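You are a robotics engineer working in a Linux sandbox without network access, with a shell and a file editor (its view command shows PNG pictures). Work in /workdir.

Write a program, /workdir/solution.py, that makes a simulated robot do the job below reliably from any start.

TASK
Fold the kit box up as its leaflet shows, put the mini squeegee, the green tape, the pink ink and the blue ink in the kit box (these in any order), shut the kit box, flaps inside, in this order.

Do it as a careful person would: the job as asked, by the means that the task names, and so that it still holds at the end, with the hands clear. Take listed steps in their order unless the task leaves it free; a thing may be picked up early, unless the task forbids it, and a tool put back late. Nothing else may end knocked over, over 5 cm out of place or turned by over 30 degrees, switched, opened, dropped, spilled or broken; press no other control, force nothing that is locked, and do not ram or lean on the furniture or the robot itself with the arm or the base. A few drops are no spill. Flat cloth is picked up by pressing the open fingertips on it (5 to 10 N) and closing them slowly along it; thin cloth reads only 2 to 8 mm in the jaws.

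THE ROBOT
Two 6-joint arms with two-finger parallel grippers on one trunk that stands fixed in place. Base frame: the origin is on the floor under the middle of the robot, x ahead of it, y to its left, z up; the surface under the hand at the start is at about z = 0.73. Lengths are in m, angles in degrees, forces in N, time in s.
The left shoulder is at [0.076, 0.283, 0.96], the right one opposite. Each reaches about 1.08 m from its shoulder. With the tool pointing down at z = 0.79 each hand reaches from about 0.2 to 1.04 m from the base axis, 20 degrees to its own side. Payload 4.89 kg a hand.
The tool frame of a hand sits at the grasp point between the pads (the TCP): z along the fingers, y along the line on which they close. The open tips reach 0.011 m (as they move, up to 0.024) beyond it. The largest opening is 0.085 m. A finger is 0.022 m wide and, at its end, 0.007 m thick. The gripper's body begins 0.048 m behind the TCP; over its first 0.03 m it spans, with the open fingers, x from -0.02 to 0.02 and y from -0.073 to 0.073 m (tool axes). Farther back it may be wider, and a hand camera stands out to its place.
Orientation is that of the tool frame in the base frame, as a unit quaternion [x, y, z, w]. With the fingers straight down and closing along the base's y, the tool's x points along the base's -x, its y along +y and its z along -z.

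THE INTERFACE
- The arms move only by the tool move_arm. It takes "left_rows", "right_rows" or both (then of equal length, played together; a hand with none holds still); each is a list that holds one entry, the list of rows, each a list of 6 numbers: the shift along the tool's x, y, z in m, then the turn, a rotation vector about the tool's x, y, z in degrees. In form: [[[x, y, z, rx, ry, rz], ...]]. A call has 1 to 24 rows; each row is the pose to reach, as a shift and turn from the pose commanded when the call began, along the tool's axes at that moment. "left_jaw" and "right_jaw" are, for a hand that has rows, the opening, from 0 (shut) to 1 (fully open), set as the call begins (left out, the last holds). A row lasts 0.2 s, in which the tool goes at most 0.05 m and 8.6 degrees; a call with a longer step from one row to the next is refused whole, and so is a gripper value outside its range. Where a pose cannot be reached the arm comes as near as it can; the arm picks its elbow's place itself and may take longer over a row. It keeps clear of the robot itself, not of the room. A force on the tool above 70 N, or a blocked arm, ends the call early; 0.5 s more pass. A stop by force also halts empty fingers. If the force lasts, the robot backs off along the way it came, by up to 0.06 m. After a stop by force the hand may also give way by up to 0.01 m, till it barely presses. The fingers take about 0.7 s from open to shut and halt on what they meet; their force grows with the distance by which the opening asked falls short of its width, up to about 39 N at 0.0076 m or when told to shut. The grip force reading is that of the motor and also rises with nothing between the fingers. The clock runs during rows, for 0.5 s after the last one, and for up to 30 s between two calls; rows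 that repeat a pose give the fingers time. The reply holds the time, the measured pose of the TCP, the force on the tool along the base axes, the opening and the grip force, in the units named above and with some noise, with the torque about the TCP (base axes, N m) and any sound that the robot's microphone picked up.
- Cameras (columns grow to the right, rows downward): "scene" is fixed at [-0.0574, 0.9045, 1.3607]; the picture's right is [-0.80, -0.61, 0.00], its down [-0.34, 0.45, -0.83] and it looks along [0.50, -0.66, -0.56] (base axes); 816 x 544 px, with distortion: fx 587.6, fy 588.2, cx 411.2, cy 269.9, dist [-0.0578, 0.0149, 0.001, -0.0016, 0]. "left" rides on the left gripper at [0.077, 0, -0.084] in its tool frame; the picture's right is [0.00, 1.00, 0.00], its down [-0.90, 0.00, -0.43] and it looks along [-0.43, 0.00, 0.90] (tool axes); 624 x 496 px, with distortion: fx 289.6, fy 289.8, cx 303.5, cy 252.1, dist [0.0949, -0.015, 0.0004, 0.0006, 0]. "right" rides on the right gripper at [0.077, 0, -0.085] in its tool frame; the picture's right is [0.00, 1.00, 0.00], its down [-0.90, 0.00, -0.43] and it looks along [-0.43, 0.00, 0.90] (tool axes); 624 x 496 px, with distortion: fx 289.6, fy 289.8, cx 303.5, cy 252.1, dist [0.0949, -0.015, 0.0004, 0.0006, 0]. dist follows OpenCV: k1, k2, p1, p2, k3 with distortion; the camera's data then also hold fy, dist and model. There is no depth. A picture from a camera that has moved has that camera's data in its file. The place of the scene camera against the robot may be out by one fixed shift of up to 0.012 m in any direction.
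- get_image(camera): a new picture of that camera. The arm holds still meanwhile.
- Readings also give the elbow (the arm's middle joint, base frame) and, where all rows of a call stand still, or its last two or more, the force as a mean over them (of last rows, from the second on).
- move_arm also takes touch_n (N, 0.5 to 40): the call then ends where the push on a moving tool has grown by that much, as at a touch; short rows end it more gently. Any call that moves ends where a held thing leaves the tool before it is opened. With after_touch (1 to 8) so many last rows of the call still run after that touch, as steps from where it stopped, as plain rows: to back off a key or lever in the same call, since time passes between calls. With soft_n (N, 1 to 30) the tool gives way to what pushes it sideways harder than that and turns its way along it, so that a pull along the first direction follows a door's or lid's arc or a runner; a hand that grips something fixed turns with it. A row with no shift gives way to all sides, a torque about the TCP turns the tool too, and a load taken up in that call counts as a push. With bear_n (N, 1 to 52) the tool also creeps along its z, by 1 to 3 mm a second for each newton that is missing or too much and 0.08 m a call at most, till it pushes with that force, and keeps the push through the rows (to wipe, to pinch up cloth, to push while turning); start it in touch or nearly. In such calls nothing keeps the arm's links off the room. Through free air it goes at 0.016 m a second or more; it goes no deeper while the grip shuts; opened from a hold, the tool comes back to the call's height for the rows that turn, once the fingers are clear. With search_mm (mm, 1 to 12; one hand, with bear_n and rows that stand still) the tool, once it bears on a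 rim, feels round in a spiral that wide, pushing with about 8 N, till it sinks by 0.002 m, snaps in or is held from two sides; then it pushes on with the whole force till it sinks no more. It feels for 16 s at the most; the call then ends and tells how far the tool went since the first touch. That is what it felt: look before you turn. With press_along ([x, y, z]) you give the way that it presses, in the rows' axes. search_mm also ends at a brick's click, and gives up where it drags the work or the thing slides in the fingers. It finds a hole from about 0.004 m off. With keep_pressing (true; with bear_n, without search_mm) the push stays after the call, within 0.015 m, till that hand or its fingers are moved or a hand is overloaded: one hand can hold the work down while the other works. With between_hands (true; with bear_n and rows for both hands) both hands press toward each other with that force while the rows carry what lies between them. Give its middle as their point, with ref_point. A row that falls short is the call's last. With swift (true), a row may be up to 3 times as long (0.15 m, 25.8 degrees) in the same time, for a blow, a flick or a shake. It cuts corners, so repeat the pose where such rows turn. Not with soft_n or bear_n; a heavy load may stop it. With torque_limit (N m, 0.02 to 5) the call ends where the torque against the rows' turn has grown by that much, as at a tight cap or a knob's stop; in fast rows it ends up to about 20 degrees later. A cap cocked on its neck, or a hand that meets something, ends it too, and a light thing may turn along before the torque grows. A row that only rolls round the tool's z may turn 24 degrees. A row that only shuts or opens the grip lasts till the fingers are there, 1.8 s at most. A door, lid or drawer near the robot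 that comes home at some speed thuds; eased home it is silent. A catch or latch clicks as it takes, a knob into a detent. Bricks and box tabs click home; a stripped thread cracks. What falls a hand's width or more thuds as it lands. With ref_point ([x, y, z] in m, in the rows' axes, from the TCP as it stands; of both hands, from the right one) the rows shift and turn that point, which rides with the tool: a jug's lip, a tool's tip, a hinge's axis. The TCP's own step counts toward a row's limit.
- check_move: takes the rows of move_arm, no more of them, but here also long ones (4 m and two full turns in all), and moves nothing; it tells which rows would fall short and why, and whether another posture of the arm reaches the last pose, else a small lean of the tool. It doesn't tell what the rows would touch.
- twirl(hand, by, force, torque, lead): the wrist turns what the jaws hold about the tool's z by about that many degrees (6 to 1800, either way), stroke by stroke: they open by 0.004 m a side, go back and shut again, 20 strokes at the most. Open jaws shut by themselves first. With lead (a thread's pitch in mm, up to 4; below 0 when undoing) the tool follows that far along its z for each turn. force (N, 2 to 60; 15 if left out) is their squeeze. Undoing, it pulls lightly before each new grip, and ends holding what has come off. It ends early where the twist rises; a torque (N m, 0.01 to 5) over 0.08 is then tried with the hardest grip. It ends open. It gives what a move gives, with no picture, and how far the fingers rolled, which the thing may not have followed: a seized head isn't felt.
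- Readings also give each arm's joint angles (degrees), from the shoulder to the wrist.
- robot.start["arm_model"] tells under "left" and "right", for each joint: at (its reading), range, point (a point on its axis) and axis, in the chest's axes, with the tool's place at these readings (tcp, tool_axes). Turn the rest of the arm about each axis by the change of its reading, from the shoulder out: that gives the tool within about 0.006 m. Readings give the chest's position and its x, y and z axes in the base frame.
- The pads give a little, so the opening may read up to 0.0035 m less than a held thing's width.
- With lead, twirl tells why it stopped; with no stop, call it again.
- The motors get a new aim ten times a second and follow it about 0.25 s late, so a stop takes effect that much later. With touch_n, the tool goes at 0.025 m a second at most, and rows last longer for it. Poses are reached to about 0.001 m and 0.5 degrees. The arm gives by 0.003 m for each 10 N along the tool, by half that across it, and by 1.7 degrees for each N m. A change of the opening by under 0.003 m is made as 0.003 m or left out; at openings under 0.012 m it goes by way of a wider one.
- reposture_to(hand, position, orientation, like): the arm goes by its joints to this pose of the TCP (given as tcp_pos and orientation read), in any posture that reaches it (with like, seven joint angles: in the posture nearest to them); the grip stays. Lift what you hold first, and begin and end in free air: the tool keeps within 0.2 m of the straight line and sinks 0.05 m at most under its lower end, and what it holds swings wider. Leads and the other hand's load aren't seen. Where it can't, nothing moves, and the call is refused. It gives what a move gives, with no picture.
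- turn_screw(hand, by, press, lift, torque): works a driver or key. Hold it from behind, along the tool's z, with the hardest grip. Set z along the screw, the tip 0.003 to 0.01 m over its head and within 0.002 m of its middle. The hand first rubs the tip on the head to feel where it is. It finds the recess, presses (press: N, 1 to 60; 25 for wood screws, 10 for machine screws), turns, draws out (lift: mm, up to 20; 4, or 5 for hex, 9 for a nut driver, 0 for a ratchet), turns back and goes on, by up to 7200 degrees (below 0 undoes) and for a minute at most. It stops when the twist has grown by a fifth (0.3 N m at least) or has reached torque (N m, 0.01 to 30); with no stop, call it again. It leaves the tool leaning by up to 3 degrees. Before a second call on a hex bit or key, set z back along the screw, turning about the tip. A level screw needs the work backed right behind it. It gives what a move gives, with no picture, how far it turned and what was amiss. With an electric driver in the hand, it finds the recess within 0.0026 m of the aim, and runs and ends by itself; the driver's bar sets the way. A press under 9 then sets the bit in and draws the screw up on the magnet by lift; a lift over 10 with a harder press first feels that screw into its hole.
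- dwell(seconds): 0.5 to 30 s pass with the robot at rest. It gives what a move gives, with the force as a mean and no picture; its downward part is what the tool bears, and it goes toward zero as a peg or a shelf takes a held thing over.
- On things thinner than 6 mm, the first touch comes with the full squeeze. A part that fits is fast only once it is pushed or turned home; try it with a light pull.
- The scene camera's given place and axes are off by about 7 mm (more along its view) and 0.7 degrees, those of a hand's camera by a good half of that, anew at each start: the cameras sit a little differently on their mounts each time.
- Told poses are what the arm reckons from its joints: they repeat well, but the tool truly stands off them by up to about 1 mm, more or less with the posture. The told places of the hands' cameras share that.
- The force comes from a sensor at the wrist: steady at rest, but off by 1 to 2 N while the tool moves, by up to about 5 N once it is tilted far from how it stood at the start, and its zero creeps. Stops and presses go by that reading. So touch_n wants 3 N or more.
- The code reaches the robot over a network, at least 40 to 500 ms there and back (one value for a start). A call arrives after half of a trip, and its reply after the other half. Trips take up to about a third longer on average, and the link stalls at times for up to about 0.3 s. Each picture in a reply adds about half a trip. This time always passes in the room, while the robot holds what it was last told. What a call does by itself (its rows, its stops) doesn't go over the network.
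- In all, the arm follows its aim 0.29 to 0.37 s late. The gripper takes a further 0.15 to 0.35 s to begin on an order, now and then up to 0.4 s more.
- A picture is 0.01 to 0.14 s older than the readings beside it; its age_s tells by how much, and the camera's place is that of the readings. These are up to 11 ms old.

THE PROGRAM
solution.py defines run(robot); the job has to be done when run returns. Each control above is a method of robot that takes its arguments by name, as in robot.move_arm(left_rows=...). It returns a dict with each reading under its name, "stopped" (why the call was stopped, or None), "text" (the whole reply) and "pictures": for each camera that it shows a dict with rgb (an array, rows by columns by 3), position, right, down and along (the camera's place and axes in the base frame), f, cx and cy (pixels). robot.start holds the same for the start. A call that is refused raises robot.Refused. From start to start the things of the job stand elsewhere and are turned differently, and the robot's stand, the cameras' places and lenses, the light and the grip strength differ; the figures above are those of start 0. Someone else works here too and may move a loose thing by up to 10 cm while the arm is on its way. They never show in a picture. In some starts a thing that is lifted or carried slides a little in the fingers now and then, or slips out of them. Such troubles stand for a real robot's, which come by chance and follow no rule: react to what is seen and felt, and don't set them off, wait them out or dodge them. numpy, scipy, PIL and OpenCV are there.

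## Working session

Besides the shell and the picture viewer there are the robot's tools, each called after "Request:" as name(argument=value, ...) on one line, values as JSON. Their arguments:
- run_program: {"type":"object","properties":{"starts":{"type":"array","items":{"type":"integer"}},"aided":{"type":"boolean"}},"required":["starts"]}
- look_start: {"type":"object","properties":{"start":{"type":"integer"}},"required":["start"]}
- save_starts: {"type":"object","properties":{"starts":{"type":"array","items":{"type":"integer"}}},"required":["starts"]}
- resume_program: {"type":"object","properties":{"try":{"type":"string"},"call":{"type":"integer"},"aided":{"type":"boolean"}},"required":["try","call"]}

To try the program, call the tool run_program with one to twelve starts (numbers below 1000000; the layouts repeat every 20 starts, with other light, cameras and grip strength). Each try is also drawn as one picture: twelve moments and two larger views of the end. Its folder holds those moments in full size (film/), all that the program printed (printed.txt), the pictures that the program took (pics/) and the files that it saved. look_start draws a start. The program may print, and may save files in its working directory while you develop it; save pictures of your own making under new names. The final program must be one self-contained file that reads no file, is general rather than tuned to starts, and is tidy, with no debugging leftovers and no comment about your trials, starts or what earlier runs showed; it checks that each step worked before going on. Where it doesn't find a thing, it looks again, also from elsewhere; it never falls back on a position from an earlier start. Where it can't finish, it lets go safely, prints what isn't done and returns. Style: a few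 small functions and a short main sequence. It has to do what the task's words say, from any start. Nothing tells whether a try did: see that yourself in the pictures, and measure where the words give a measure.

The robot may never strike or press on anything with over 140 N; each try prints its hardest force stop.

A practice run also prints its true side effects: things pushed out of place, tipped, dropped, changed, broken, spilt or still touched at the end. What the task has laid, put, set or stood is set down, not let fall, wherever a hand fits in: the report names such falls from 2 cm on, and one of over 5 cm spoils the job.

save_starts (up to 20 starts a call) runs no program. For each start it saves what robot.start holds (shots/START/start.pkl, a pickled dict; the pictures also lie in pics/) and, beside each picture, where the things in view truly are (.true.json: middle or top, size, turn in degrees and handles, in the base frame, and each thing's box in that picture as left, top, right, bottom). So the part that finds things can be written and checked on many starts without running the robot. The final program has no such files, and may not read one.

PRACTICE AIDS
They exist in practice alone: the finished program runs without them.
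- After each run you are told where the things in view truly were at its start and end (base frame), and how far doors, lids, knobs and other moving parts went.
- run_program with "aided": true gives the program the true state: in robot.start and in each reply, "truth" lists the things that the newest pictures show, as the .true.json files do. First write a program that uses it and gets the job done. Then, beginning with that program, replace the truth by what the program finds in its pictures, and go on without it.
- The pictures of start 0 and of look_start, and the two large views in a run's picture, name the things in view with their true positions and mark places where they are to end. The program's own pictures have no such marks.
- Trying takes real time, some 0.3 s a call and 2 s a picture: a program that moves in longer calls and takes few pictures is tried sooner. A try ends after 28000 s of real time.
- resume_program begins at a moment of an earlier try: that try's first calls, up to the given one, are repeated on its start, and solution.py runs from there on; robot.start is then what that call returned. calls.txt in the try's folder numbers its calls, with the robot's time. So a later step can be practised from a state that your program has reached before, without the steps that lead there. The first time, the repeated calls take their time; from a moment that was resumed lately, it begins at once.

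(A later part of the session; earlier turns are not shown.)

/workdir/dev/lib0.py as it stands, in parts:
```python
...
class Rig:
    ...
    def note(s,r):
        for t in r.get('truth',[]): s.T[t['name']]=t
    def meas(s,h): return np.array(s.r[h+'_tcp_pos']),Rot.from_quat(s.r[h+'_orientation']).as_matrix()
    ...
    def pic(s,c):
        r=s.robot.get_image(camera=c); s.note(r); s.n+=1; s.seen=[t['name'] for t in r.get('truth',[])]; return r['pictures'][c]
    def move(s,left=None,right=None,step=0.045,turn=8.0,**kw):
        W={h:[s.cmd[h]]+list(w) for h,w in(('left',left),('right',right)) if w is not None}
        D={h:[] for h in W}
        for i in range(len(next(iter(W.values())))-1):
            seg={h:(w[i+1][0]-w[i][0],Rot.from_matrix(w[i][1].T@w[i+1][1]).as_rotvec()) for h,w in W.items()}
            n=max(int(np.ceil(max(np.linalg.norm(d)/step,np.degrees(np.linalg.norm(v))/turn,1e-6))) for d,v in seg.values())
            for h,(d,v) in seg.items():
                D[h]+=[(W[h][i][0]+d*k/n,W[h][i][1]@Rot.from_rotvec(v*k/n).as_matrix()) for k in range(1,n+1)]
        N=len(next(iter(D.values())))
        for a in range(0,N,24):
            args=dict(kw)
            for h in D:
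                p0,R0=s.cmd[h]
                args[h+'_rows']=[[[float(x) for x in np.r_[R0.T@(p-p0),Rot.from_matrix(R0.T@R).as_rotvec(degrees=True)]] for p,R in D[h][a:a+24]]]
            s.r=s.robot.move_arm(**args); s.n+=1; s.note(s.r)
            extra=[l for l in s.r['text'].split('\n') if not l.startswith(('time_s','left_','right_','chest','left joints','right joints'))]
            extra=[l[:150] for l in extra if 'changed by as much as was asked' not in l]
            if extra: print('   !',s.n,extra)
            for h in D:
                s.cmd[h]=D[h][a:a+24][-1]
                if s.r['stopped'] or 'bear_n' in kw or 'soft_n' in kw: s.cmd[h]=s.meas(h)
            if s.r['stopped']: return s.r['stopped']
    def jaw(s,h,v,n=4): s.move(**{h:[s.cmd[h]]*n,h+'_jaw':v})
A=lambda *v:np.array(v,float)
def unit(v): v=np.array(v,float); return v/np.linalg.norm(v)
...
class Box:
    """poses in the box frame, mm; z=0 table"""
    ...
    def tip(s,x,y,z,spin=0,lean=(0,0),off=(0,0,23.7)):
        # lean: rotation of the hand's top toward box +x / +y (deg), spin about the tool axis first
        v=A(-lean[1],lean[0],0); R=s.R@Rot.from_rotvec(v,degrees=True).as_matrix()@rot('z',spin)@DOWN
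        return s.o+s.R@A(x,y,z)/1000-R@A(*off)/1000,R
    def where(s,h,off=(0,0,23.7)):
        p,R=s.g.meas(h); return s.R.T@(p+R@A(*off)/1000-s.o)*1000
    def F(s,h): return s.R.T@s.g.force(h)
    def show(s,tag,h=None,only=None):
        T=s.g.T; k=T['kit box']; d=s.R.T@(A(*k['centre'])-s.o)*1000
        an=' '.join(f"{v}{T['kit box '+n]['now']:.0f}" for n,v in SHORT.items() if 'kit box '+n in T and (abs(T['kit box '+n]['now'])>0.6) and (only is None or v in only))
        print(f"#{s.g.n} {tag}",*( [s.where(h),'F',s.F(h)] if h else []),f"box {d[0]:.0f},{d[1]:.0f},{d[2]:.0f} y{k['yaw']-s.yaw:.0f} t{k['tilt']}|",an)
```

Request:
run_program(starts=[16], aided=true)

```text
start 16: the program ran to its end; ended at 84 s after 35 calls; force stops 0; side effects: kit is still touched; picture: runs/004_start16/film.png
truly, at the start (base frame, m): kit box middle [0.456, 0.087, 0.731], turned -9.0 degrees; mini squeegee middle [0.379, -0.143, 0.739], turned -94.0 degrees; kit box inside top [0.456, 0.089, 0.733], turned -9.0 degrees; green tape middle [0.354, -0.265, 0.739], turned 9.0 degrees; pink ink middle [0.556, -0.155, 0.744], turned -63.0 degrees; blue ink middle [0.307, -0.163, 0.744], turned -99.0 degrees; box leaflet middle [0.789, 0.174, 0.863], turned -80.0 degrees; kit box right back ear middle [0.584, 0.183, 0.731], turned to 0.0 degrees (shut 90.0, open 0.0); letter i block middle [0.555, -0.35, 0.742], turned -110.0 degrees; kit box right lid wing middle [0.593, 0.297, 0.731], turned to 0.0 degrees (shut 90.0, open 0.0); kit box right side middle [0.565, 0.069, 0.731], turned to 0.0 degrees (shut 90.0, open 0.0); letter p block middle [0.445, -0.355, 0.742], turned -78.0 degrees; kit box back wall middle [0.475, 0.202, 0.731], turned to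 -0.0 degrees (shut 90.0, open 0.0); kit box lid middle [0.493, 0.311, 0.731], turned to 0.0 degrees (shut 90.0, open 0.0); kit box right front ear middle [0.546, -0.046, 0.731], turned to -0.0 degrees (shut 90.0, open 0.0); type leaflet middle [0.764, -0.61, 0.863], turned -90.0 degrees
truly, at the end (base frame, m): kit box middle [0.454, 0.088, 0.731], turned -10.0 degrees; mini squeegee middle [0.379, -0.143, 0.739], turned -94.0 degrees; kit box inside top [0.455, 0.09, 0.733], turned -10.0 degrees; pink ink middle [0.556, -0.155, 0.744], turned -63.0 degrees; kit box back wall middle [0.475, 0.202, 0.731], turned to 0.0 degrees (shut 90.0, open 0.0); kit box right side middle [0.563, 0.069, 0.732], turned to 0.3 degrees (shut 90.0, open 0.0); kit box right front ear middle [0.543, -0.047, 0.732], turned to -0.0 degrees (shut 90.0, open 0.0); kit box left back ear middle [0.366, 0.221, 0.732], turned to 0.0 degrees (shut 90.0, open 0.0); kit box right back ear middle [0.583, 0.182, 0.732], turned to 0.0 degrees (shut 90.0, open 0.0); kit box left side middle [0.345, 0.107, 0.732], turned to 0.0 degrees (shut 90.0, open 0.0); kit box lid middle [0.494, 0.311, 0.731], turned to -0.0 degrees (shut 90.0, open 0.0); kit box front wall middle [0.434, -0.026, 0.732], turned to 0.0 degrees (shut 90.0, open 0.0); kit box wall top middle [0.429, -0.053, 0.732], turned to -0.0 degrees (shut 90.0, open 0.0); kit box left lid wing middle [0.396, 0.332, 0.732], turned to 0.0 degrees (shut 90.0, open 0.0); kit box right lid wing middle [0.594, 0.296, 0.731], turned to 0.0 degrees (shut 90.0, open 0.0); kit box inner wall middle [0.425, -0.079, 0.732], turned to -0.0 degrees (shut 90.0, open 0.0)
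truly, parts that move: kit box right back ear turns from 90 (shut) to 0 (open) degrees: 0 at the start, 0 to 0 on the way, 0 at the end; kit box right lid wing turns from 90 (shut) to 0 (open) degrees: 0 at the start, 0 to 0 on the way, 0 at the end; kit box right side turns from 90 (shut) to 0 (open) degrees: 0 at the start, 0 to 0.4 on the way, 0.3 at the end; kit box back wall turns from 90 (shut) to 0 (open) degrees: -0 at the start, -0 to -0 on the way, 0 at the end; kit box lid turns from 90 (shut) to 0 (open) degrees: 0 at the start, 0 to 0 on the way, -0 at the end; kit box right front ear turns from 90 (shut) to 0 (open) degrees: -0 at the start, -0 to -0 on the way, -0 at the end; kit box left back ear turns from 90 (shut) to 0 (open) degrees: 0 at the start, 0 to 0 on the way, 0 at the end; kit box left side turns from 90 (shut) to 0 (open) degrees: 0 at the start, 0 to 0 on the way, 0 at the end
#4 touch [ 0.5 59.5  6.9] F [ 0.3 -1.   3.4] box 0,0,1 y0 t0| 
#5 press [ 0.3 59.5  5.8] F [-1.2 -0.8  9.9] box 0,0,1 y0 t0| 
#7 table [146.4 -39.8   0.2] F [0.4 0.2 0. ] box 0,0,1 y0 t0| 
#9 edge [138.3 -39.7   0.7] F [ 0.8 -0.3  0.1] box -2,1,1 y-1 t0| 
#10 a0 [137.5 -39.9   0.2] F [1.  0.2 1.6] box -2,1,1 y-1 t0| 
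#11 a3 [137.5 -40.    2.1] F [ 0.4 -0.5  0.2] box -2,1,1 y-1 t0| 
#12 a6 [137.5 -40.    5. ] F [ 0.5 -0.3 -0.1] box -2,1,1 y-1 t0| 
#13 a10 [136.9 -40.7   8.2] F [-0.1  0.7  0.1] box -2,1,1 y-1 t0| 
#14 a15 [136.  -40.1  10.2] F [0.6 0.3 0.3] box -2,1,1 y-1 t0| 
#15 a20 [134.6 -39.9  13.2] F [-0.5 -0.9  0.3] box -2,1,1 y-1 t0| 
#16 a30 [130.8 -40.   19.3] F [0.1 0.  0. ] box -2,1,1 y-1 t0| 
#17 a40 [126.2 -40.5  24.6] F [ 0.3 -1.1 -0.6] box -2,1,1 y-1 t0| 
#20 x115 [115.6 -40.5  21. ] F [ 0.3 -1.2 -0.2] box -2,1,1 y-1 t0| 
#21   back [135.4 -40.3  21.6] F [0.5 0.4 0. ] box -2,1,1 y-1 t0| 
#22 x105 [105.4 -40.1  21.5] F [0.4 0.4 0.3] box -2,1,1 y-1 t0| 
#23   back [135.2 -40.4  21.2] F [ 0.3 -0.5  0.1] box -2,1,1 y-1 t0| 
#24 x95 [ 95.  -40.2  21.7] F [ 0.5 -0.1  0.1] box -2,1,1 y-1 t0| 
#25   back [135.2 -39.9  21.6] F [-0.3 -1.3  0.2] box -2,1,1 y-1 t0| 
#26 x85 [ 85.2 -40.2  21.4] F [ 0.8 -0.9  0. ] box -2,1,1 y-1 t0| 
#27   back [134.5 -40.2  21.2] F [-0.2  0.1  0. ] box -2,1,1 y-1 t0| 
#28 x75 [ 74.9 -40.2  21.5] F [ 0.3 -0.8  0.3] box -2,1,1 y-1 t0| 
#29   back [134.6 -40.5  21.4] F [ 0.6 -0.6  0. ] box -2,1,1 y-1 t0| 
#30 x65 [ 65.2 -40.3  21.4] F [ 0.8 -1.1  0.3] box -2,1,1 y-1 t0| 
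#31   back [135.4 -40.5  21.2] F [ 0.3 -0.4  0.2] box -2,1,1 y-1 t0| 
#31 dwell [-0.1 59.9  7. ] F [-0.3 -0.5  1.9] box -2,1,1 y-1 t0| 
#31 dwell [-0.1 59.9  7. ] F [-0.1 -0.4  1.7] box -2,1,1 y-1 t0| 
#31 dwell [-0.1 59.9  7. ] F [-0.1 -0.6  2.1] box -2,1,1 y-1 t0|
```

```bash
cd /workdir; cat >> dev/lib0.py <<'EOF'
def press(g,h,n=15,d=(0,0,-1),rows=3):
    p,R=g.cmd[h]
    g.move(**{h:[(p,R)]*rows},bear_n=n,keep_pressing=True,press_along=[float(x) for x in R.T@A(*d)])
EOF
cat dev/lib0.py - > solution.py <<'EOF'
def run(robot):
    g=Rig(robot); b=Box(g)
    hold=dict(spin=90,lean=(0,30),off=(0,0,18))
    g.move(left=[b.tip(-20,30,150,**hold)],right=[b.tip(150,-200,200)],left_jaw=0.75,right_jaw=0)
    g.pic('scene')
    g.move(left=[b.tip(-20,30,12,**hold)])
    press(g,'left',25); b.show('press','left')
    sp=dict(spin=90)
    g.move(right=[b.tip(146,-20,100,**sp),b.tip(146,-20,6,**sp)])
    g.move(right=[b.tip(146,-20,-5,**sp)],touch_n=3,step=0.002); b.show('table','right')
    z0=b.where('right')[2]+0.3
    g.move(right=[b.tip(146,-20,z0,**sp)])
    for x in (142,141,140,139):
        g.move(right=[b.tip(x,-20,z0,**sp)]*3); b.show('edge','right')
    L=48.5; xe=139
    for a in (3,6,10,15,20,30,40):
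        t=np.radians(a)
        g.move(right=[b.tip(xe-L*(1-np.cos(t)),-20,z0+L*np.sin(t)*(1 if a<15 else 0.8),**sp)]*3); b.show(f'a{a}','right')
    b.show('hold','left')
    g.pic('scene'); g.pic('right')
    if g.T['kit box right side']['now']<5: return
    for x in (115,105,95,85,75,65):
        g.move(right=[b.tip(x,-20,22,**sp)]*3); b.show(f'x{x}','right')
        g.move(right=[b.tip(135,-20,22,**sp)]*4); b.show(f'  back','right')
    for i in range(3):
        g.r=robot.dwell(seconds=10); g.note(g.r); b.show('dwell','left')
    g.pic('scene')
EOF
```

```text
(no output)
```

Request:
run_program(starts=[16], aided=true)

```text
start 16: the program ran to its end; ended at 32 s after 20 calls; force stops 0; side effects: kit is still touched; picture: runs/005_start16/film.png
truly, at the start (base frame, m): kit box middle [0.456, 0.087, 0.731], turned -9.0 degrees; mini squeegee middle [0.379, -0.143, 0.739], turned -94.0 degrees; kit box inside top [0.456, 0.089, 0.733], turned -9.0 degrees; green tape middle [0.354, -0.265, 0.739], turned 9.0 degrees; pink ink middle [0.556, -0.155, 0.744], turned -63.0 degrees; blue ink middle [0.307, -0.163, 0.744], turned -99.0 degrees; box leaflet middle [0.789, 0.174, 0.863], turned -80.0 degrees; kit box right back ear middle [0.584, 0.183, 0.731], turned to 0.0 degrees (shut 90.0, open 0.0); letter i block middle [0.555, -0.35, 0.742], turned -110.0 degrees; kit box right lid wing middle [0.593, 0.297, 0.731], turned to 0.0 degrees (shut 90.0, open 0.0); kit box right side middle [0.565, 0.069, 0.731], turned to 0.0 degrees (shut 90.0, open 0.0); letter p block middle [0.445, -0.355, 0.742], turned -78.0 degrees; kit box back wall middle [0.475, 0.202, 0.731], turned to -0.0 degrees (shut 90.0, open 0.0); kit box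 lid middle [0.493, 0.311, 0.731], turned to 0.0 degrees (shut 90.0, open 0.0); kit box right front ear middle [0.546, -0.046, 0.731], turned to -0.0 degrees (shut 90.0, open 0.0); type leaflet middle [0.764, -0.61, 0.863], turned -90.0 degrees
truly, at the end (base frame, m): kit box middle [0.456, 0.087, 0.731], turned -9.0 degrees; mini squeegee middle [0.379, -0.143, 0.739], turned -94.0 degrees; kit box inside top [0.456, 0.089, 0.733], turned -9.0 degrees; pink ink middle [0.556, -0.155, 0.744], turned -63.0 degrees; blue ink middle [0.307, -0.163, 0.744], turned -99.0 degrees; kit box right side middle [0.565, 0.07, 0.732], turned to 1.0 degrees (shut 90.0, open 0.0); kit box back wall middle [0.475, 0.202, 0.731], turned to 0.1 degrees (shut 90.0, open 0.0); kit box left side middle [0.347, 0.105, 0.731], turned to 0.1 degrees (shut 90.0, open 0.0); kit box right front ear middle [0.546, -0.046, 0.732], turned to -0.0 degrees (shut 90.0, open 0.0); kit box left back ear middle [0.366, 0.219, 0.732], turned to 0.1 degrees (shut 90.0, open 0.0); kit box right back ear middle [0.584, 0.183, 0.732], turned to 0.1 degrees (shut 90.0, open 0.0); kit box front wall middle [0.437, -0.027, 0.732], turned to -0.0 degrees (shut 90.0, open 0.0); kit box left front ear middle [0.328, -0.01, 0.732], turned to -0.0 degrees (shut 90.0, open 0.0); kit box wall top middle [0.433, -0.054, 0.732], turned to -0.0 degrees (shut 90.0, open 0.0); kit box lid middle [0.493, 0.311, 0.732], turned to -0.1 degrees (shut 90.0, open 0.0); kit box inner wall middle [0.428, -0.08, 0.732], turned to -0.0 degrees (shut 90.0, open 0.0)
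truly, parts that move: kit box right back ear turns from 90 (shut) to 0 (open) degrees: 0 at the start, 0 to 0.1 on the way, 0.1 at the end; kit box right lid wing turns from 90 (shut) to 0 (open) degrees: 0 at the start, 0 to 0 on the way, 0 at the end; kit box right side turns from 90 (shut) to 0 (open) degrees: 0 at the start, 0 to 2.5 on the way, 1 at the end; kit box back wall turns from 90 (shut) to 0 (open) degrees: -0 at the start, -0 to 0.1 on the way, 0.1 at the end; kit box lid turns from 90 (shut) to 0 (open) degrees: 0 at the start, -0.1 to 0 on the way, -0.1 at the end; kit box right front ear turns from 90 (shut) to 0 (open) degrees: -0 at the start, -0 to -0 on the way, -0 at the end; kit box left side turns from 90 (shut) to 0 (open) degrees: 0 at the start, 0 to 0.1 on the way, 0.1 at the end; kit box left back ear turns from 90 (shut) to 0 (open) degrees: 0 at the start, 0 to 0.1 on the way, 0.1 at the end
#4 press [-18.9  26.9   2.5] F [-0.7 -0.6 23.9] box 0,0,1 y0 t0| 
#6 table [145.7 -20.2   0.1] F [ 0.  -0.3 -0.1] box 0,0,1 y0 t0| 
#8 edge [142.3 -20.1   0.4] F [0.1 0.2 0.1] box 0,0,1 y0 t0| 
#9 edge [141.2 -19.6   0.4] F [-0.5 -0.8  0. ] box 0,0,1 y0 t0| 
#10 edge [140.3 -19.8   0.5] F [ 1.1 -1.3 -0.6] box 0,0,1 y0 t0| 
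#11 edge [140.3 -19.8   0.5] F [ 1.1 -1.3 -0.4] box 0,0,1 y0 t0| 
#12 a3 [139.9 -20.    2.5] F [ 2.9  1.2 -0.7] box 0,0,1 y0 t0| RS2
#13 a6 [138.7 -19.7   5.2] F [ 0.1 -0.4 -0.1] box 0,0,1 y0 t0| RS1
#14 a10 [138.4 -20.2   8.5] F [ 0.8 -0.6 -0.1] box 0,0,1 y0 t0| RS1
#15 a15 [136.9 -19.9   9.8] F [ 0.8 -0.2 -0.2] box 0,0,1 y0 t0| RS1
#16 a20 [136.4 -20.2  13.4] F [ 0.5 -0.5 -0.4] box 0,0,1 y0 t0| RS1
#17 a30 [132.7 -19.7  19.8] F [ 0.8 -0.2 -0.1] box 0,0,1 y0 t0| RS1
#18 a40 [127.3 -19.8  25.1] F [ 0.2 -0.4 -0.3] box 0,0,1 y0 t0| RS1
#18 hold [-18.9  27.    2.3] F [-0.6 -2.7 24.7] box 0,0,1 y0 t0| RS1
```

```bash
cd /workdir; cat dev/lib0.py - > solution.py <<'EOF'
def run(robot):
    g=Rig(robot); b=Box(g)
    hold=dict(spin=90,lean=(0,30),off=(0,0,18))
    g.move(left=[b.tip(-20,30,150,**hold)],right=[b.tip(150,-200,200)],left_jaw=0.75,right_jaw=0)
    g.pic('scene')
    g.move(left=[b.tip(-20,30,12,**hold)])
    press(g,'left',25); b.show('press','left')
    sp=dict(spin=90)
    g.move(right=[b.tip(146,-20,100,**sp),b.tip(146,-20,6,**sp)])
    z0=0.3; L=48.5
    for xe in (137.5,136,134):
        g.move(right=[b.tip(146,-20,10,**sp),b.tip(146,-20,z0,**sp),b.tip(146,-20,z0,**sp)])
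        g.move(right=[b.tip(xe,-20,z0,**sp)]*3,step=0.003); b.show(f'edge{xe}','right')
        for a in (3,6,10,15,20,30):
            t=np.radians(a)
            g.move(right=[b.tip(xe-L*(1-np.cos(t)),-20,z0+L*np.sin(t)*(1 if a<15 else 0.8),**sp)]*2); b.show(f'a{a}','right')
            if a>5 and g.T['kit box right side']['now']<3: break
        if g.T['kit box right side']['now']>15: break
    else: return
    b.show('hold','left')
    g.pic('scene'); g.pic('right')
    for x in (115,105,95,85,75,65):
        g.move(right=[b.tip(x,-20,22,**sp)]*3); b.show(f'x{x}','right')
        g.move(right=[b.tip(135,-20,22,**sp)]*4); b.show(f'  back','right')
    for i in range(3):
        g.r=robot.dwell(seconds=10); g.note(g.r); b.show('dwell','left')
    g.pic('scene')
EOF
```

```text
(no output)
```

Request:
run_program(starts=[16], aided=true)

```text
start 16: the program ran to its end; ended at 88 s after 39 calls; force stops 0; side effects: kit is still touched; picture: runs/006_start16/film.png
truly, at the start (base frame, m): kit box middle [0.456, 0.087, 0.731], turned -9.0 degrees; mini squeegee middle [0.379, -0.143, 0.739], turned -94.0 degrees; kit box inside top [0.456, 0.089, 0.733], turned -9.0 degrees; green tape middle [0.354, -0.265, 0.739], turned 9.0 degrees; pink ink middle [0.556, -0.155, 0.744], turned -63.0 degrees; blue ink middle [0.307, -0.163, 0.744], turned -99.0 degrees; box leaflet middle [0.789, 0.174, 0.863], turned -80.0 degrees; kit box right back ear middle [0.584, 0.183, 0.731], turned to 0.0 degrees (shut 90.0, open 0.0); letter i block middle [0.555, -0.35, 0.742], turned -110.0 degrees; kit box right lid wing middle [0.593, 0.297, 0.731], turned to 0.0 degrees (shut 90.0, open 0.0); kit box right side middle [0.565, 0.069, 0.731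], turned to 0.0 degrees (shut 90.0, open 0.0); letter p block middle [0.445, -0.355, 0.742], turned -78.0 degrees; kit box back wall middle [0.475, 0.202, 0.731], turned to -0.0 degrees (shut 90.0, open 0.0); kit box lid middle [0.493, 0.311, 0.731], turned to 0.0 degrees (shut 90.0, open 0.0); kit box right front ear middle [0.546, -0.046, 0.731], turned to -0.0 degrees (shut 90.0, open 0.0); type leaflet middle [0.764, -0.61, 0.863], turned -90.0 degrees
truly, at the end (base frame, m): kit box middle [0.455, 0.088, 0.731], turned -10.0 degrees; mini squeegee middle [0.379, -0.143, 0.739], turned -94.0 degrees; kit box inside top [0.455, 0.089, 0.733], turned -10.0 degrees; pink ink middle [0.556, -0.155, 0.744], turned -63.0 degrees; blue ink middle [0.307, -0.163, 0.744], turned -99.0 degrees; kit box right side middle [0.563, 0.069, 0.735], turned to 7.9 degrees (shut 90.0, open 0.0); kit box back wall middle [0.474, 0.202, 0.731], turned to 0.1 degrees (shut 90.0, open 0.0); kit box left side middle [0.346, 0.107, 0.732], turned to 0.1 degrees (shut 90.0, open 0.0); kit box right front ear middle [0.543, -0.047, 0.735], turned to -0.0 degrees (shut 90.0, open 0.0); kit box left back ear middle [0.365, 0.22, 0.732], turned to 0.2 degrees (shut 90.0, open 0.0); kit box right back ear middle [0.583, 0.182, 0.735], turned to 0.1 degrees (shut 90.0, open 0.0); kit box front wall middle [0.435, -0.026, 0.732], turned to 0.3 degrees (shut 90.0, open 0.0); kit box left front ear middle [0.325, -0.009, 0.732], turned to -0.0 degrees (shut 90.0, open 0.0); kit box wall top middle [0.43, -0.053, 0.732], turned to -0.0 degrees (shut 90.0, open 0.0); kit box lid middle [0.493, 0.311, 0.732], turned to -0.1 degrees (shut 90.0, open 0.0); kit box inner wall middle [0.425, -0.08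, 0.732], turned to -0.0 degrees (shut 90.0, open 0.0)
truly, parts that move: kit box right back ear turns from 90 (shut) to 0 (open) degrees: 0 at the start, 0 to 0.1 on the way, 0.1 at the end; kit box right lid wing turns from 90 (shut) to 0 (open) degrees: 0 at the start, 0 to 0 on the way, 0 at the end; kit box right side turns from 90 (shut) to 0 (open) degrees: 0 at the start, 0 to 25.9 on the way, 7.9 at the end; kit box back wall turns from 90 (shut) to 0 (open) degrees: -0 at the start, -0 to 0.1 on the way, 0.1 at the end; kit box lid turns from 90 (shut) to 0 (open) degrees: 0 at the start, -0.1 to 0 on the way, -0.1 at the end; kit box right front ear turns from 90 (shut) to 0 (open) degrees: -0 at the start, -0 to -0 on the way, -0 at the end; kit box left side turns from 90 (shut) to 0 (open) degrees: 0 at the start, 0 to 0.1 on the way, 0.1 at the end; kit box left back ear turns from 90 (shut) to 0 (open) degrees: 0 at the start, 0 to 0.2 on the way, 0.2 at the end
#4 press [-19.8  26.3   2.4] F [-2.4 -3.2 26.9] box 0,0,1 y0 t0| 
#7 edge137.5 [138.  -19.4   2.7] F [ 2.2 -0.4  4. ] box 0,0,1 y0 t0| 
#8 a3 [137.  -20.1   3.1] F [ 0.5 -0.5 -0.8] box 0,0,1 y0 t0| 
#9 a6 [137.  -20.1   5.4] F [-0.2 -0.8 -0.1] box 0,0,1 y0 t0| 
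#11 edge136 [137.  -20.1   2.4] F [ 2.9 -1.   4.4] box 0,0,1 y0 t0| 
#12 a3 [135.3 -19.9   3.1] F [ 0.8 -0.7 -0.2] box 0,0,1 y0 t0| 
#13 a6 [135.3 -20.3   5.5] F [-0.1 -0.8  0. ] box 0,0,1 y0 t0| 
#15 edge134 [138.3 -20.5   1.4] F [12.3 -0.6  0.1] box -1,-0,1 y-1 t0| RS1
#16 a3 [137.8 -21.1   3.5] F [12.3 -1.2 -0.8] box -1,1,1 y-1 t0| RS4
#17 a6 [137.5 -21.    6.3] F [11.7 -1.4 -1.1] box -1,1,1 y-1 t0| RS7
#18 a10 [137.  -20.9   9.1] F [11.1 -1.3 -2.1] box -1,1,1 y-1 t0| RS11
#19 a15 [136.5 -20.9  10.8] F [11.2 -1.8 -1.8] box -1,1,1 y-1 t0| RS13
#20 a20 [135.1 -21.1  14.6] F [13.4 -1.5 -1.3] box -1,1,1 y-1 t0| RS17
#21 a30 [132.4 -20.9  21. ] F [13.2 -2.7  0.8] box -1,1,1 y-1 t0| RS26
#21 hold [-20.4  26.5   2. ] F [-4.9 -1.5 25.4] box -1,1,1 y-1 t0| RS26
#24 x115 [114.6 -20.3  22.3] F [ 0.1 -0.2 -0.3] box -2,1,1 y-1 t0| RS8
#25   back [134.7 -20.   22. ] F [ 0.2 -0.3  0.6] box -2,1,1 y-1 t0| RS8
#26 x105 [104.8 -20.3  22.2] F [-0.3 -0.6 -0.3] box -2,1,1 y-1 t0| RS8
#27   back [134.  -20.3  22. ] F [-0.5 -0.5 -0.1] box -2,1,1 y-1 t0| RS8
#28 x95 [ 94.1 -19.9  22.7] F [ 0.1 -1.1  0. ] box -2,1,1 y-1 t0| RS8
#29   back [134.7 -20.1  22.5] F [ 0.2 -0.8  0. ] box -2,1,1 y-1 t0| RS8
#30 x85 [ 84.3 -20.2  22.1] F [-0.  -1.  -0.2] box -2,1,1 y-1 t0| RS8
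#31   back [134.5 -19.9  22.6] F [-0.6 -0.7  0.4] box -2,1,1 y-1 t0| RS8
#32 x75 [ 74.6 -20.1  21.8] F [ 1.  -0.6  0.5] box -2,1,1 y-1 t0| RS8
#33   back [133.9 -20.2  22.7] F [ 0.2 -0.2 -0.4] box -2,1,1 y-1 t0| RS8
#34 x65 [ 64.6 -19.6  22.4] F [ 1.  -0.6  0.3] box -2,1,1 y-1 t0| RS8
#35   back [134.5 -20.1  22.2] F [ 0.3 -1.1 -0.5] box -2,1,1 y-1 t0| RS8
#35 dwell [-19.9  27.    2.2] F [-4.  -1.1 24.7] box -2,1,1 y-1 t0| RS8
#35 dwell [-19.8  27.    2.2] F [-3.7 -0.8 24.8] box -2,1,1 y-1 t0| RS8
#35 dwell [-19.7  27.    2.2] F [-3.1 -0.7 24.6] box -1,1,1 y-1 t0| RS8
```

```bash
cd /workdir; cat dev/lib0.py - > solution.py <<'EOF'
def run(robot):
    g=Rig(robot); b=Box(g)
    hold=dict(spin=90,lean=(0,35),off=(0,0,18))
    g.move(left=[b.tip(-10,50,150,**hold)],right=[b.tip(100,-200,200)],left_jaw=0.75,right_jaw=1)
    g.pic('scene')
    g.move(left=[b.tip(-10,50,12,**hold)])
    press(g,'left',30); b.show('press','left')
    off=(0,-42.6,11)
    sp=dict(spin=90,lean=(5,0),off=off)
    def show(t):
        print(t,b.where('right',off),b.F('right'),g.T['kit box right side']['now'],g.T['kit box']['yaw'])
    Y=-50
    g.move(right=[b.tip(141,Y,100,**sp),b.tip(141,Y,6,**sp)])
    g.move(right=[b.tip(141,Y,-5,**sp)],touch_n=3,step=0.002); show('table')
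    z0=b.where('right',off)[2]; L=48.5
    xe=131.5
    g.move(right=[b.tip(xe,Y,z0,**sp)]*3,step=0.003); show(f'edge{xe}')
    for a in (3,6,10,15,20,30,40):
        t=np.radians(a)
        g.move(right=[b.tip(xe-L*(1-np.cos(t))-(a>15)*a/10,Y,z0+L*np.sin(t)*(1 if a<15 else 0.75),**sp)]*2); show(f'a{a}')
        if a>5 and g.T['kit box right side']['now']<3: return
    g.pic('scene')
    for x in (105,95,88,88,88,80,70,62):
        g.move(right=[b.tip(x,Y,24,**sp)]*4); show(f'x{x}')
        if x==88:
            g.k=getattr(g,'k',-1)+1
            if g.k==2: g.r=robot.dwell(seconds=20); g.note(g.r); show('dwell')
        g.move(right=[b.tip(x+22,Y,24,**sp)]*3); show(f'   back')
    g.r=robot.dwell(seconds=30); g.note(g.r); show('dwell')
    g.pic('scene')
EOF
```

```text
(no output)
```

Request:
run_program(starts=[16], aided=true)

```text
start 16: the program ran to its end; ended at 102 s after 34 calls; force stops 0; side effects: kit is still touched; picture: runs/007_start16/film.png
truly, at the start (base frame, m): kit box middle [0.456, 0.087, 0.731], turned -9.0 degrees; mini squeegee middle [0.379, -0.143, 0.739], turned -94.0 degrees; kit box inside top [0.456, 0.089, 0.733], turned -9.0 degrees; green tape middle [0.354, -0.265, 0.739], turned 9.0 degrees; pink ink middle [0.556, -0.155, 0.744], turned -63.0 degrees; blue ink middle [0.307, -0.163, 0.744], turned -99.0 degrees; box leaflet middle [0.789, 0.174, 0.863], turned -80.0 degrees; kit box right back ear middle [0.584, 0.183, 0.731], turned to 0.0 degrees (shut 90.0, open 0.0); letter i block middle [0.555, -0.35, 0.742], turned -110.0 degrees; kit box right lid wing middle [0.593, 0.297, 0.731], turned to 0.0 degrees (shut 90.0, open 0.0); kit box right side middle [0.565, 0.069, 0.731], turned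 to 0.0 degrees (shut 90.0, open 0.0); letter p block middle [0.445, -0.355, 0.742], turned -78.0 degrees; kit box back wall middle [0.475, 0.202, 0.731], turned to -0.0 degrees (shut 90.0, open 0.0); kit box lid middle [0.493, 0.311, 0.731], turned to 0.0 degrees (shut 90.0, open 0.0); kit box right front ear middle [0.546, -0.046, 0.731], turned to -0.0 degrees (shut 90.0, open 0.0); type leaflet middle [0.764, -0.61, 0.863], turned -90.0 degrees
truly, at the end (base frame, m): kit box middle [0.455, 0.088, 0.731], turned -10.0 degrees; mini squeegee middle [0.379, -0.143, 0.739], turned -94.0 degrees; kit box inside top [0.455, 0.09, 0.733], turned -10.0 degrees; pink ink middle [0.556, -0.155, 0.744], turned -63.0 degrees; kit box back wall middle [0.475, 0.202, 0.731], turned to 0.2 degrees (shut 90.0, open 0.0); kit box front wall middle [0.434, -0.026, 0.732], turned to 0.2 degrees (shut 90.0, open 0.0); kit box right side middle [0.563, 0.069, 0.737], turned to 12.1 degrees (shut 90.0, open 0.0); kit box right front ear middle [0.542, -0.047, 0.737], turned to -0.0 degrees (shut 90.0, open 0.0); kit box wall top middle [0.429, -0.053, 0.732], turned to -0.0 degrees (shut 90.0, open 0.0); kit box left back ear middle [0.367, 0.221, 0.732], turned to 0.2 degrees (shut 90.0, open 0.0); kit box left side middle [0.346, 0.108, 0.732], turned to 0.2 degrees (shut 90.0, open 0.0); kit box right back ear middle [0.583, 0.182, 0.736], turned to 0.1 degrees (shut 90.0, open 0.0); kit box inner wall middle [0.424, -0.079, 0.732], turned to -0.0 degrees (shut 90.0, open 0.0); kit box lid middle [0.495, 0.311, 0.732], turned to -0.2 degrees (shut 90.0, open 0.0); kit box left front ear middle [0.325, -0.008, 0.732], turned to 0.1 degrees (shut 90.0, open 0.0); kit box left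 lid wing middle [0.397, 0.332, 0.732], turned to 0.0 degrees (shut 90.0, open 0.0)
truly, parts that move: kit box right back ear turns from 90 (shut) to 0 (open) degrees: 0 at the start, 0 to 0.1 on the way, 0.1 at the end; kit box right lid wing turns from 90 (shut) to 0 (open) degrees: 0 at the start, 0 to 0 on the way, -0 at the end; kit box right side turns from 90 (shut) to 0 (open) degrees: 0 at the start, 0 to 33.6 on the way, 12.1 at the end; kit box back wall turns from 90 (shut) to 0 (open) degrees: -0 at the start, -0 to 0.2 on the way, 0.2 at the end; kit box lid turns from 90 (shut) to 0 (open) degrees: 0 at the start, -0.2 to 0 on the way, -0.2 at the end; kit box right front ear turns from 90 (shut) to 0 (open) degrees: -0 at the start, -0 to -0 on the way, -0 at the end; kit box left back ear turns from 90 (shut) to 0 (open) degrees: 0 at the start, 0 to 0.2 on the way, 0.2 at the end; kit box left side turns from 90 (shut) to 0 (open) degrees: 0 at the start, 0 to 0.2 on the way, 0.2 at the end
#4 press [-9.3 46.4  3.5] F [-2.8 -4.3 29.8] box 0,0,1 y0 t0| 
table [140.5 -50.    0.1] [ 0.2 -0.1 -0.1] 0.1 -9.0
edge131.5 [133.4 -50.8   0.1] [5.6 0.2 0. ] 0.2 -9.0
a3 [133.6 -50.4   2.2] [ 5.2  0.5 -1.2] 2.7 -9.0
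a6 [133.1 -50.4   4.1] [ 5.3  0.4 -1.7] 4.8 -9.0
a10 [132.5 -50.3   7. ] [ 6.2  0.4 -2.4] 8.4 -9.0
a15 [132.5 -50.7   7.9] [ 7.2 -1.5 -2. ] 9.1 -9.0
a20 [130.6 -51.   11.8] [10.7 -0.9 -2.1] 13.7 -10.0
a30 [127.3 -51.4  18.7] [13.1 -2.4 -0.6] 22.3 -10.0
a40 [122.1 -51.9  26.6] [15.  -3.2  4. ] 33.5 -10.0
x105 [104.6 -50.2  23.8] [ 1.  -0.5 -0.1] 12.1 -10.0
   back [127.2 -50.4  23.6] [ 0.2 -1.5  0. ] 12.1 -10.0
x95 [ 94.9 -50.8  23.7] [ 0.7 -0.5 -0.3] 12.1 -10.0
   back [116.3 -50.2  23.4] [-0.4 -0.7 -0.3] 12.1 -10.0
x88 [ 87.8 -49.9  23.7] [-0.3  0.5 -0.5] 12.1 -10.0
   back [109.3 -50.1  23.4] [-0.4 -0.3 -0.1] 12.1 -10.0
x88 [ 88.1 -50.4  23.7] [ 0.8 -0.1  0.3] 12.1 -10.0
   back [109.5 -50.2  24.1] [ 1.1 -0.5 -0.2] 12.1 -10.0
x88 [ 87.9 -50.1  23.4] [ 0.1 -0.6  0.2] 12.1 -10.0
dwell [ 87.9 -50.2  23.3] [ 0.3 -0.5  0.3] 12.1 -10.0
   back [109.4 -50.2  23.1] [-0.   0.1 -0.9] 12.1 -10.0
x80 [ 79.7 -50.4  23.9] [ 0.5 -0.5 -0.1] 12.1 -10.0
   back [102.2 -50.   23.9] [ 0.4 -0.5 -0.5] 12.1 -10.0
x70 [ 70.1 -50.5  23.6] [ 0.3 -0.5 -0.3] 12.1 -10.0
   back [ 92.3 -50.1  23.6] [ 0.  -0.3  0.2] 12.1 -10.0
x62 [ 62.2 -50.1  24. ] [ 0.  -0.2 -0.3] 12.1 -10.0
   back [ 83.8 -50.   23.4] [ 0.7 -0.1 -0.4] 12.1 -10.0
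dwell [ 83.8 -49.9  23.4] [ 0.6 -0.4 -0.7] 12.1 -10.0
```

```bash
cd /workdir; cat dev/lib0.py - > solution.py <<'EOF'
def run(robot):
    g=Rig(robot); b=Box(g)
    hold=dict(spin=90,lean=(0,35),off=(0,0,18))
    g.move(left=[b.tip(-10,50,150,**hold)],right=[b.tip(100,-200,200)],left_jaw=0.75,right_jaw=1)
    g.pic('scene')
    g.move(left=[b.tip(-10,50,12,**hold)])
    press(g,'left',30); b.show('press','left')
    off=(0,-42.6,11)
    sp=dict(spin=90,lean=(5,0),off=off)
    def show(t):
        print(t,b.where('right',off),b.F('right'),g.T['kit box right side']['now'],g.T['kit box']['yaw'],g.T['kit box']['tilt'])
    Y=-40
    g.move(right=[b.tip(141,Y,100,**sp),b.tip(141,Y,6,**sp)])
    g.move(right=[b.tip(141,Y,-5,**sp)],touch_n=3,step=0.002); show('table')
    z0=b.where('right',off)[2]; L=48.5
    c=lambda a:np.cos(np.radians(a)); s=lambda a:np.sin(np.radians(a))
    g.move(right=[b.tip(131.5,Y,z0,**sp)]*2,step=0.003)
    g.move(right=[b.tip(86.5+45*c(a),Y,z0+45*s(a),**sp) for a in range(4,33,4)]); show('lift1')
    g.move(right=[b.tip(140,Y,20,**sp),b.tip(140,Y,2,**sp)]); show('rest')
    g.move(right=[b.tip(86.5+46*c(a),Y,max(2,46*s(a)-8),**sp) for a in range(10,61,5)]); show('lift2')
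    if g.T['kit box right side']['now']<30: return
    g.k=0
    for x in (105,95,88,88,88,80,70,62,55):
        z=min(32,np.sqrt(41**2-(x-86.5)**2))
        g.move(right=[b.tip(x,Y,z,**sp)]*4); show(f'x{x}')
        if x==88:
            g.k+=1
            if g.k==3: g.r=robot.dwell(seconds=20); g.note(g.r); show('dwell')
        g.move(right=[b.tip(x+30,Y,z,**sp)]*3); show(f'   back')
    g.r=robot.dwell(seconds=30); g.note(g.r); show('dwell')
    g.pic('scene')
EOF
```

```text
(no output)
```

Request:
run_program(starts=[16], aided=true)

```text
start 16: the program ran to its end; ended at 22 s after 10 calls; force stops 0; side effects: kit is still touched; picture: runs/008_start16/film.png
truly, at the start (base frame, m): kit box middle [0.456, 0.087, 0.731], turned -9.0 degrees; mini squeegee middle [0.379, -0.143, 0.739], turned -94.0 degrees; kit box inside top [0.456, 0.089, 0.733], turned -9.0 degrees; green tape middle [0.354, -0.265, 0.739], turned 9.0 degrees; pink ink middle [0.556, -0.155, 0.744], turned -63.0 degrees; blue ink middle [0.307, -0.163, 0.744], turned -99.0 degrees; box leaflet middle [0.789, 0.174, 0.863], turned -80.0 degrees; kit box right back ear middle [0.584, 0.183, 0.731], turned to 0.0 degrees (shut 90.0, open 0.0); letter i block middle [0.555, -0.35, 0.742], turned -110.0 degrees; kit box right lid wing middle [0.593, 0.297, 0.731], turned to 0.0 degrees (shut 90.0, open 0.0); kit box right side middle [0.565, 0.069, 0.731], turned to 0.0 degrees (shut 90.0, open 0.0); letter p block middle [0.445, -0.355, 0.742], turned -78.0 degrees; kit box back wall middle [0.475, 0.202, 0.731], turned to -0.0 degrees (shut 90.0, open 0.0); kit box lid middle [0.493, 0.311, 0.731], turned to 0.0 degrees (shut 90.0, open 0.0); kit box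 right front ear middle [0.546, -0.046, 0.731], turned to -0.0 degrees (shut 90.0, open 0.0); type leaflet middle [0.764, -0.61, 0.863], turned -90.0 degrees
truly, at the end (base frame, m): kit box middle [0.456, 0.087, 0.731], turned -9.0 degrees; mini squeegee middle [0.379, -0.143, 0.739], turned -94.0 degrees; pink ink middle [0.556, -0.155, 0.744], turned -63.0 degrees; kit box back wall middle [0.475, 0.202, 0.731], turned to 0.1 degrees (shut 90.0, open 0.0); kit box right side middle [0.565, 0.069, 0.732], turned to 0.1 degrees (shut 90.0, open 0.0); kit box right front ear middle [0.546, -0.046, 0.732], turned to -0.0 degrees (shut 90.0, open 0.0); kit box front wall middle [0.437, -0.027, 0.732], turned to -0.0 degrees (shut 90.0, open 0.0); kit box left back ear middle [0.366, 0.219, 0.732], turned to 0.1 degrees (shut 90.0, open 0.0); kit box left side middle [0.347, 0.105, 0.731], turned to 0.1 degrees (shut 90.0, open 0.0); kit box wall top middle [0.433, -0.054, 0.732], turned to -0.0 degrees (shut 90.0, open 0.0); kit box right back ear middle [0.584, 0.183, 0.732], turned to 0.1 degrees (shut 90.0, open 0.0); kit box inner wall middle [0.428, -0.08, 0.732], turned to -0.0 degrees (shut 90.0, open 0.0); kit box lid middle [0.493, 0.311, 0.732], turned to -0.1 degrees (shut 90.0, open 0.0); kit box left lid wing middle [0.394, 0.33, 0.732], turned to 0.0 degrees (shut 90.0, open 0.0); kit box left front ear middle [0.328, -0.011, 0.732], turned to -0.0 degrees (shut 90.0, open 0.0); kit box right lid wing middle [0.593, 0.297, 0.732], turned to -0.0 degrees (shut 90.0, open 0.0)
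truly, parts that move: kit box right back ear turns from 90 (shut) to 0 (open) degrees: 0 at the start, 0 to 0.1 on the way, 0.1 at the end; kit box right lid wing turns from 90 (shut) to 0 (open) degrees: 0 at the start, 0 to 0 on the way, -0 at the end; kit box right side turns from 90 (shut) to 0 (open) degrees: 0 at the start, 0 to 0.2 on the way, 0.1 at the end; kit box back wall turns from 90 (shut) to 0 (open) degrees: -0 at the start, -0 to 0.1 on the way, 0.1 at the end; kit box lid turns from 90 (shut) to 0 (open) degrees: 0 at the start, -0.1 to 0 on the way, -0.1 at the end; kit box right front ear turns from 90 (shut) to 0 (open) degrees: -0 at the start, -0 to -0 on the way, -0 at the end; kit box left back ear turns from 90 (shut) to 0 (open) degrees: 0 at the start, 0 to 0.1 on the way, 0.1 at the end; kit box left side turns from 90 (shut) to 0 (open) degrees: 0 at the start, 0 to 0.1 on the way, 0.1 at the end
#4 press [-9.3 46.5  3.3] F [-3.1 -4.  29.5] box 0,0,1 y0 t0| 
table [140.  -40.2   0.1] [ 0.5 -0.1  0.3] 0.1 -9.0 0
lift1 [125.6 -40.5  23.4] [-0.5 -0.3  0.1] 0.1 -9.0 0
rest [140.5 -40.    1.8] [ 0.3 -0.5 -0.2] 0.1 -9.0 0
lift2 [110.1 -40.   31.5] [ 0.7 -0.4 -0.4] 0.1 -9.0 0
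```

```bash
cd /workdir; python3 - <<'EOF'
s=open('dev/lib0.py').read()
s=s.replace("""                s.cmd[h]=D[h][a:a+24][-1]
                if s.r['stopped'] or 'bear_n' in kw or 'soft_n' in kw: s.cmd[h]=s.meas(h)
""","""                p0,R0=s.cmd[h]; p1,R1=s.cmd[h]=D[h][a:a+24][-1]; m=s.meas(h)
                if s.r['stopped'] and 'touch_n' in kw:
                    u=unit(p1-p0); s.cmd[h]=(p0+u*(u@(m[0]-p0)),R1)
                elif 'bear_n' in kw:
                    u=R0@np.array(kw.get('press_along',[0,0,1.])); s.cmd[h]=(p1+u*(u@(m[0]-p1)),R1)
                elif s.r['stopped'] or 'soft_n' in kw: s.cmd[h]=m
""")
open('dev/lib0.py','w').write(s)
s=open('solution.py').read()
s=s[s.index('def run(robot)'):]
s=s.replace("g.move(right=[b.tip(131.5,Y,z0,**sp)]*2,step=0.003)","g.move(right=[b.tip(130,Y,z0,**sp)]*3,step=0.003); show('edge')")
s=s.replace("86.5+45*c(a),Y,z0+45*s(a)","86.5+43.5*c(a),Y,z0+45*s(a)").replace("86.5+46*c(a)","86.5+45*c(a)").replace("Y=-40","Y=-30")
open('solution.py','w').write(open('dev/lib0.py').read()+s)
EOF
```

```text
(no output)
```

Request:
run_program(starts=[16], aided=true)

```text
start 16: the program ran to its end; ended at 22 s after 10 calls; force stops 0; side effects: kit is still touched; picture: runs/009_start16/film.png
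truly, at the start (base frame, m): kit box middle [0.456, 0.087, 0.731], turned -9.0 degrees; mini squeegee middle [0.379, -0.143, 0.739], turned -94.0 degrees; kit box inside top [0.456, 0.089, 0.733], turned -9.0 degrees; green tape middle [0.354, -0.265, 0.739], turned 9.0 degrees; pink ink middle [0.556, -0.155, 0.744], turned -63.0 degrees; blue ink middle [0.307, -0.163, 0.744], turned -99.0 degrees; box leaflet middle [0.789, 0.174, 0.863], turned -80.0 degrees; kit box right back ear middle [0.584, 0.183, 0.731], turned to 0.0 degrees (shut 90.0, open 0.0); letter i block middle [0.555, -0.35, 0.742], turned -110.0 degrees; kit box right lid wing middle [0.593, 0.297, 0.731], turned to 0.0 degrees (shut 90.0, open 0.0); kit box right side middle [0.565, 0.069, 0.731], turned to 0.0 degrees (shut 90.0, open 0.0); letter p block middle [0.445, -0.355, 0.742], turned -78.0 degrees; kit box back wall middle [0.475, 0.202, 0.731], turned to -0.0 degrees (shut 90.0, open 0.0); kit box lid middle [0.493, 0.311, 0.731], turned to 0.0 degrees (shut 90.0, open 0.0); kit box right front ear middle [0.546, -0.046, 0.731], turned to -0.0 degrees (shut 90.0, open 0.0); type leaflet middle [0.764, -0.61, 0.863], turned -90.0 degrees
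truly, at the end (base frame, m): kit box middle [0.456, 0.087, 0.731], turned -9.0 degrees; mini squeegee middle [0.379, -0.143, 0.739], turned -94.0 degrees; pink ink middle [0.556, -0.155, 0.744], turned -63.0 degrees; kit box back wall middle [0.475, 0.202, 0.731], turned to 0.1 degrees (shut 90.0, open 0.0); kit box right side middle [0.565, 0.069, 0.732], turned to 0.3 degrees (shut 90.0, open 0.0); kit box right front ear middle [0.546, -0.046, 0.732], turned to -0.0 degrees (shut 90.0, open 0.0); kit box left back ear middle [0.366, 0.219, 0.732], turned to 0.1 degrees (shut 90.0, open 0.0); kit box front wall middle [0.437, -0.027, 0.732], turned to -0.0 degrees (shut 90.0, open 0.0); kit box left side middle [0.347, 0.106, 0.732], turned to 0.1 degrees (shut 90.0, open 0.0); kit box right back ear middle [0.584, 0.183, 0.732], turned to 0.1 degrees (shut 90.0, open 0.0); kit box wall top middle [0.433, -0.054, 0.732], turned to -0.0 degrees (shut 90.0, open 0.0); kit box inner wall middle [0.428, -0.08, 0.732], turned to -0.0 degrees (shut 90.0, open 0.0); kit box lid middle [0.493, 0.311, 0.732], turned to -0.1 degrees (shut 90.0, open 0.0); kit box left lid wing middle [0.394, 0.33, 0.732], turned to 0.0 degrees (shut 90.0, open 0.0); kit box left front ear middle [0.328, -0.01, 0.732], turned to -0.0 degrees (shut 90.0, open 0.0); kit box right lid wing middle [0.593, 0.297, 0.732], turned to -0.0 degrees (shut 90.0, open 0.0)
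truly, parts that move: kit box right back ear turns from 90 (shut) to 0 (open) degrees: 0 at the start, 0 to 0.1 on the way, 0.1 at the end; kit box right lid wing turns from 90 (shut) to 0 (open) degrees: 0 at the start, 0 to 0 on the way, -0 at the end; kit box right side turns from 90 (shut) to 0 (open) degrees: 0 at the start, 0 to 1.7 on the way, 0.3 at the end; kit box back wall turns from 90 (shut) to 0 (open) degrees: -0 at the start, -0 to 0.1 on the way, 0.1 at the end; kit box lid turns from 90 (shut) to 0 (open) degrees: 0 at the start, -0.1 to 0 on the way, -0.1 at the end; kit box right front ear turns from 90 (shut) to 0 (open) degrees: -0 at the start, -0 to -0 on the way, -0 at the end; kit box left back ear turns from 90 (shut) to 0 (open) degrees: 0 at the start, 0 to 0.1 on the way, 0.1 at the end; kit box left side turns from 90 (shut) to 0 (open) degrees: 0 at the start, 0 to 0.1 on the way, 0.1 at the end
#4 press [-9.4 46.3  3.2] F [-4.5 -1.8 29.6] box 0,0,1 y0 t0| 
table [140.3 -30.7   0.3] [0.2 0.  0.1] 0.1 -9.0 0
edge [133.5 -30.2   1.5] [10.2 -0.  -0.4] 1.7 -9.0 0
lift1 [122.9 -30.3  24. ] [ 0.1 -1.2 -0.1] 0.3 -9.0 0
rest [139.7 -30.5   1.7] [ 0.4 -0.3  0.4] 0.3 -9.0 0
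lift2 [108.6 -30.3  31.2] [ 0.9 -0.7 -0.2] 0.3 -9.0 0
```

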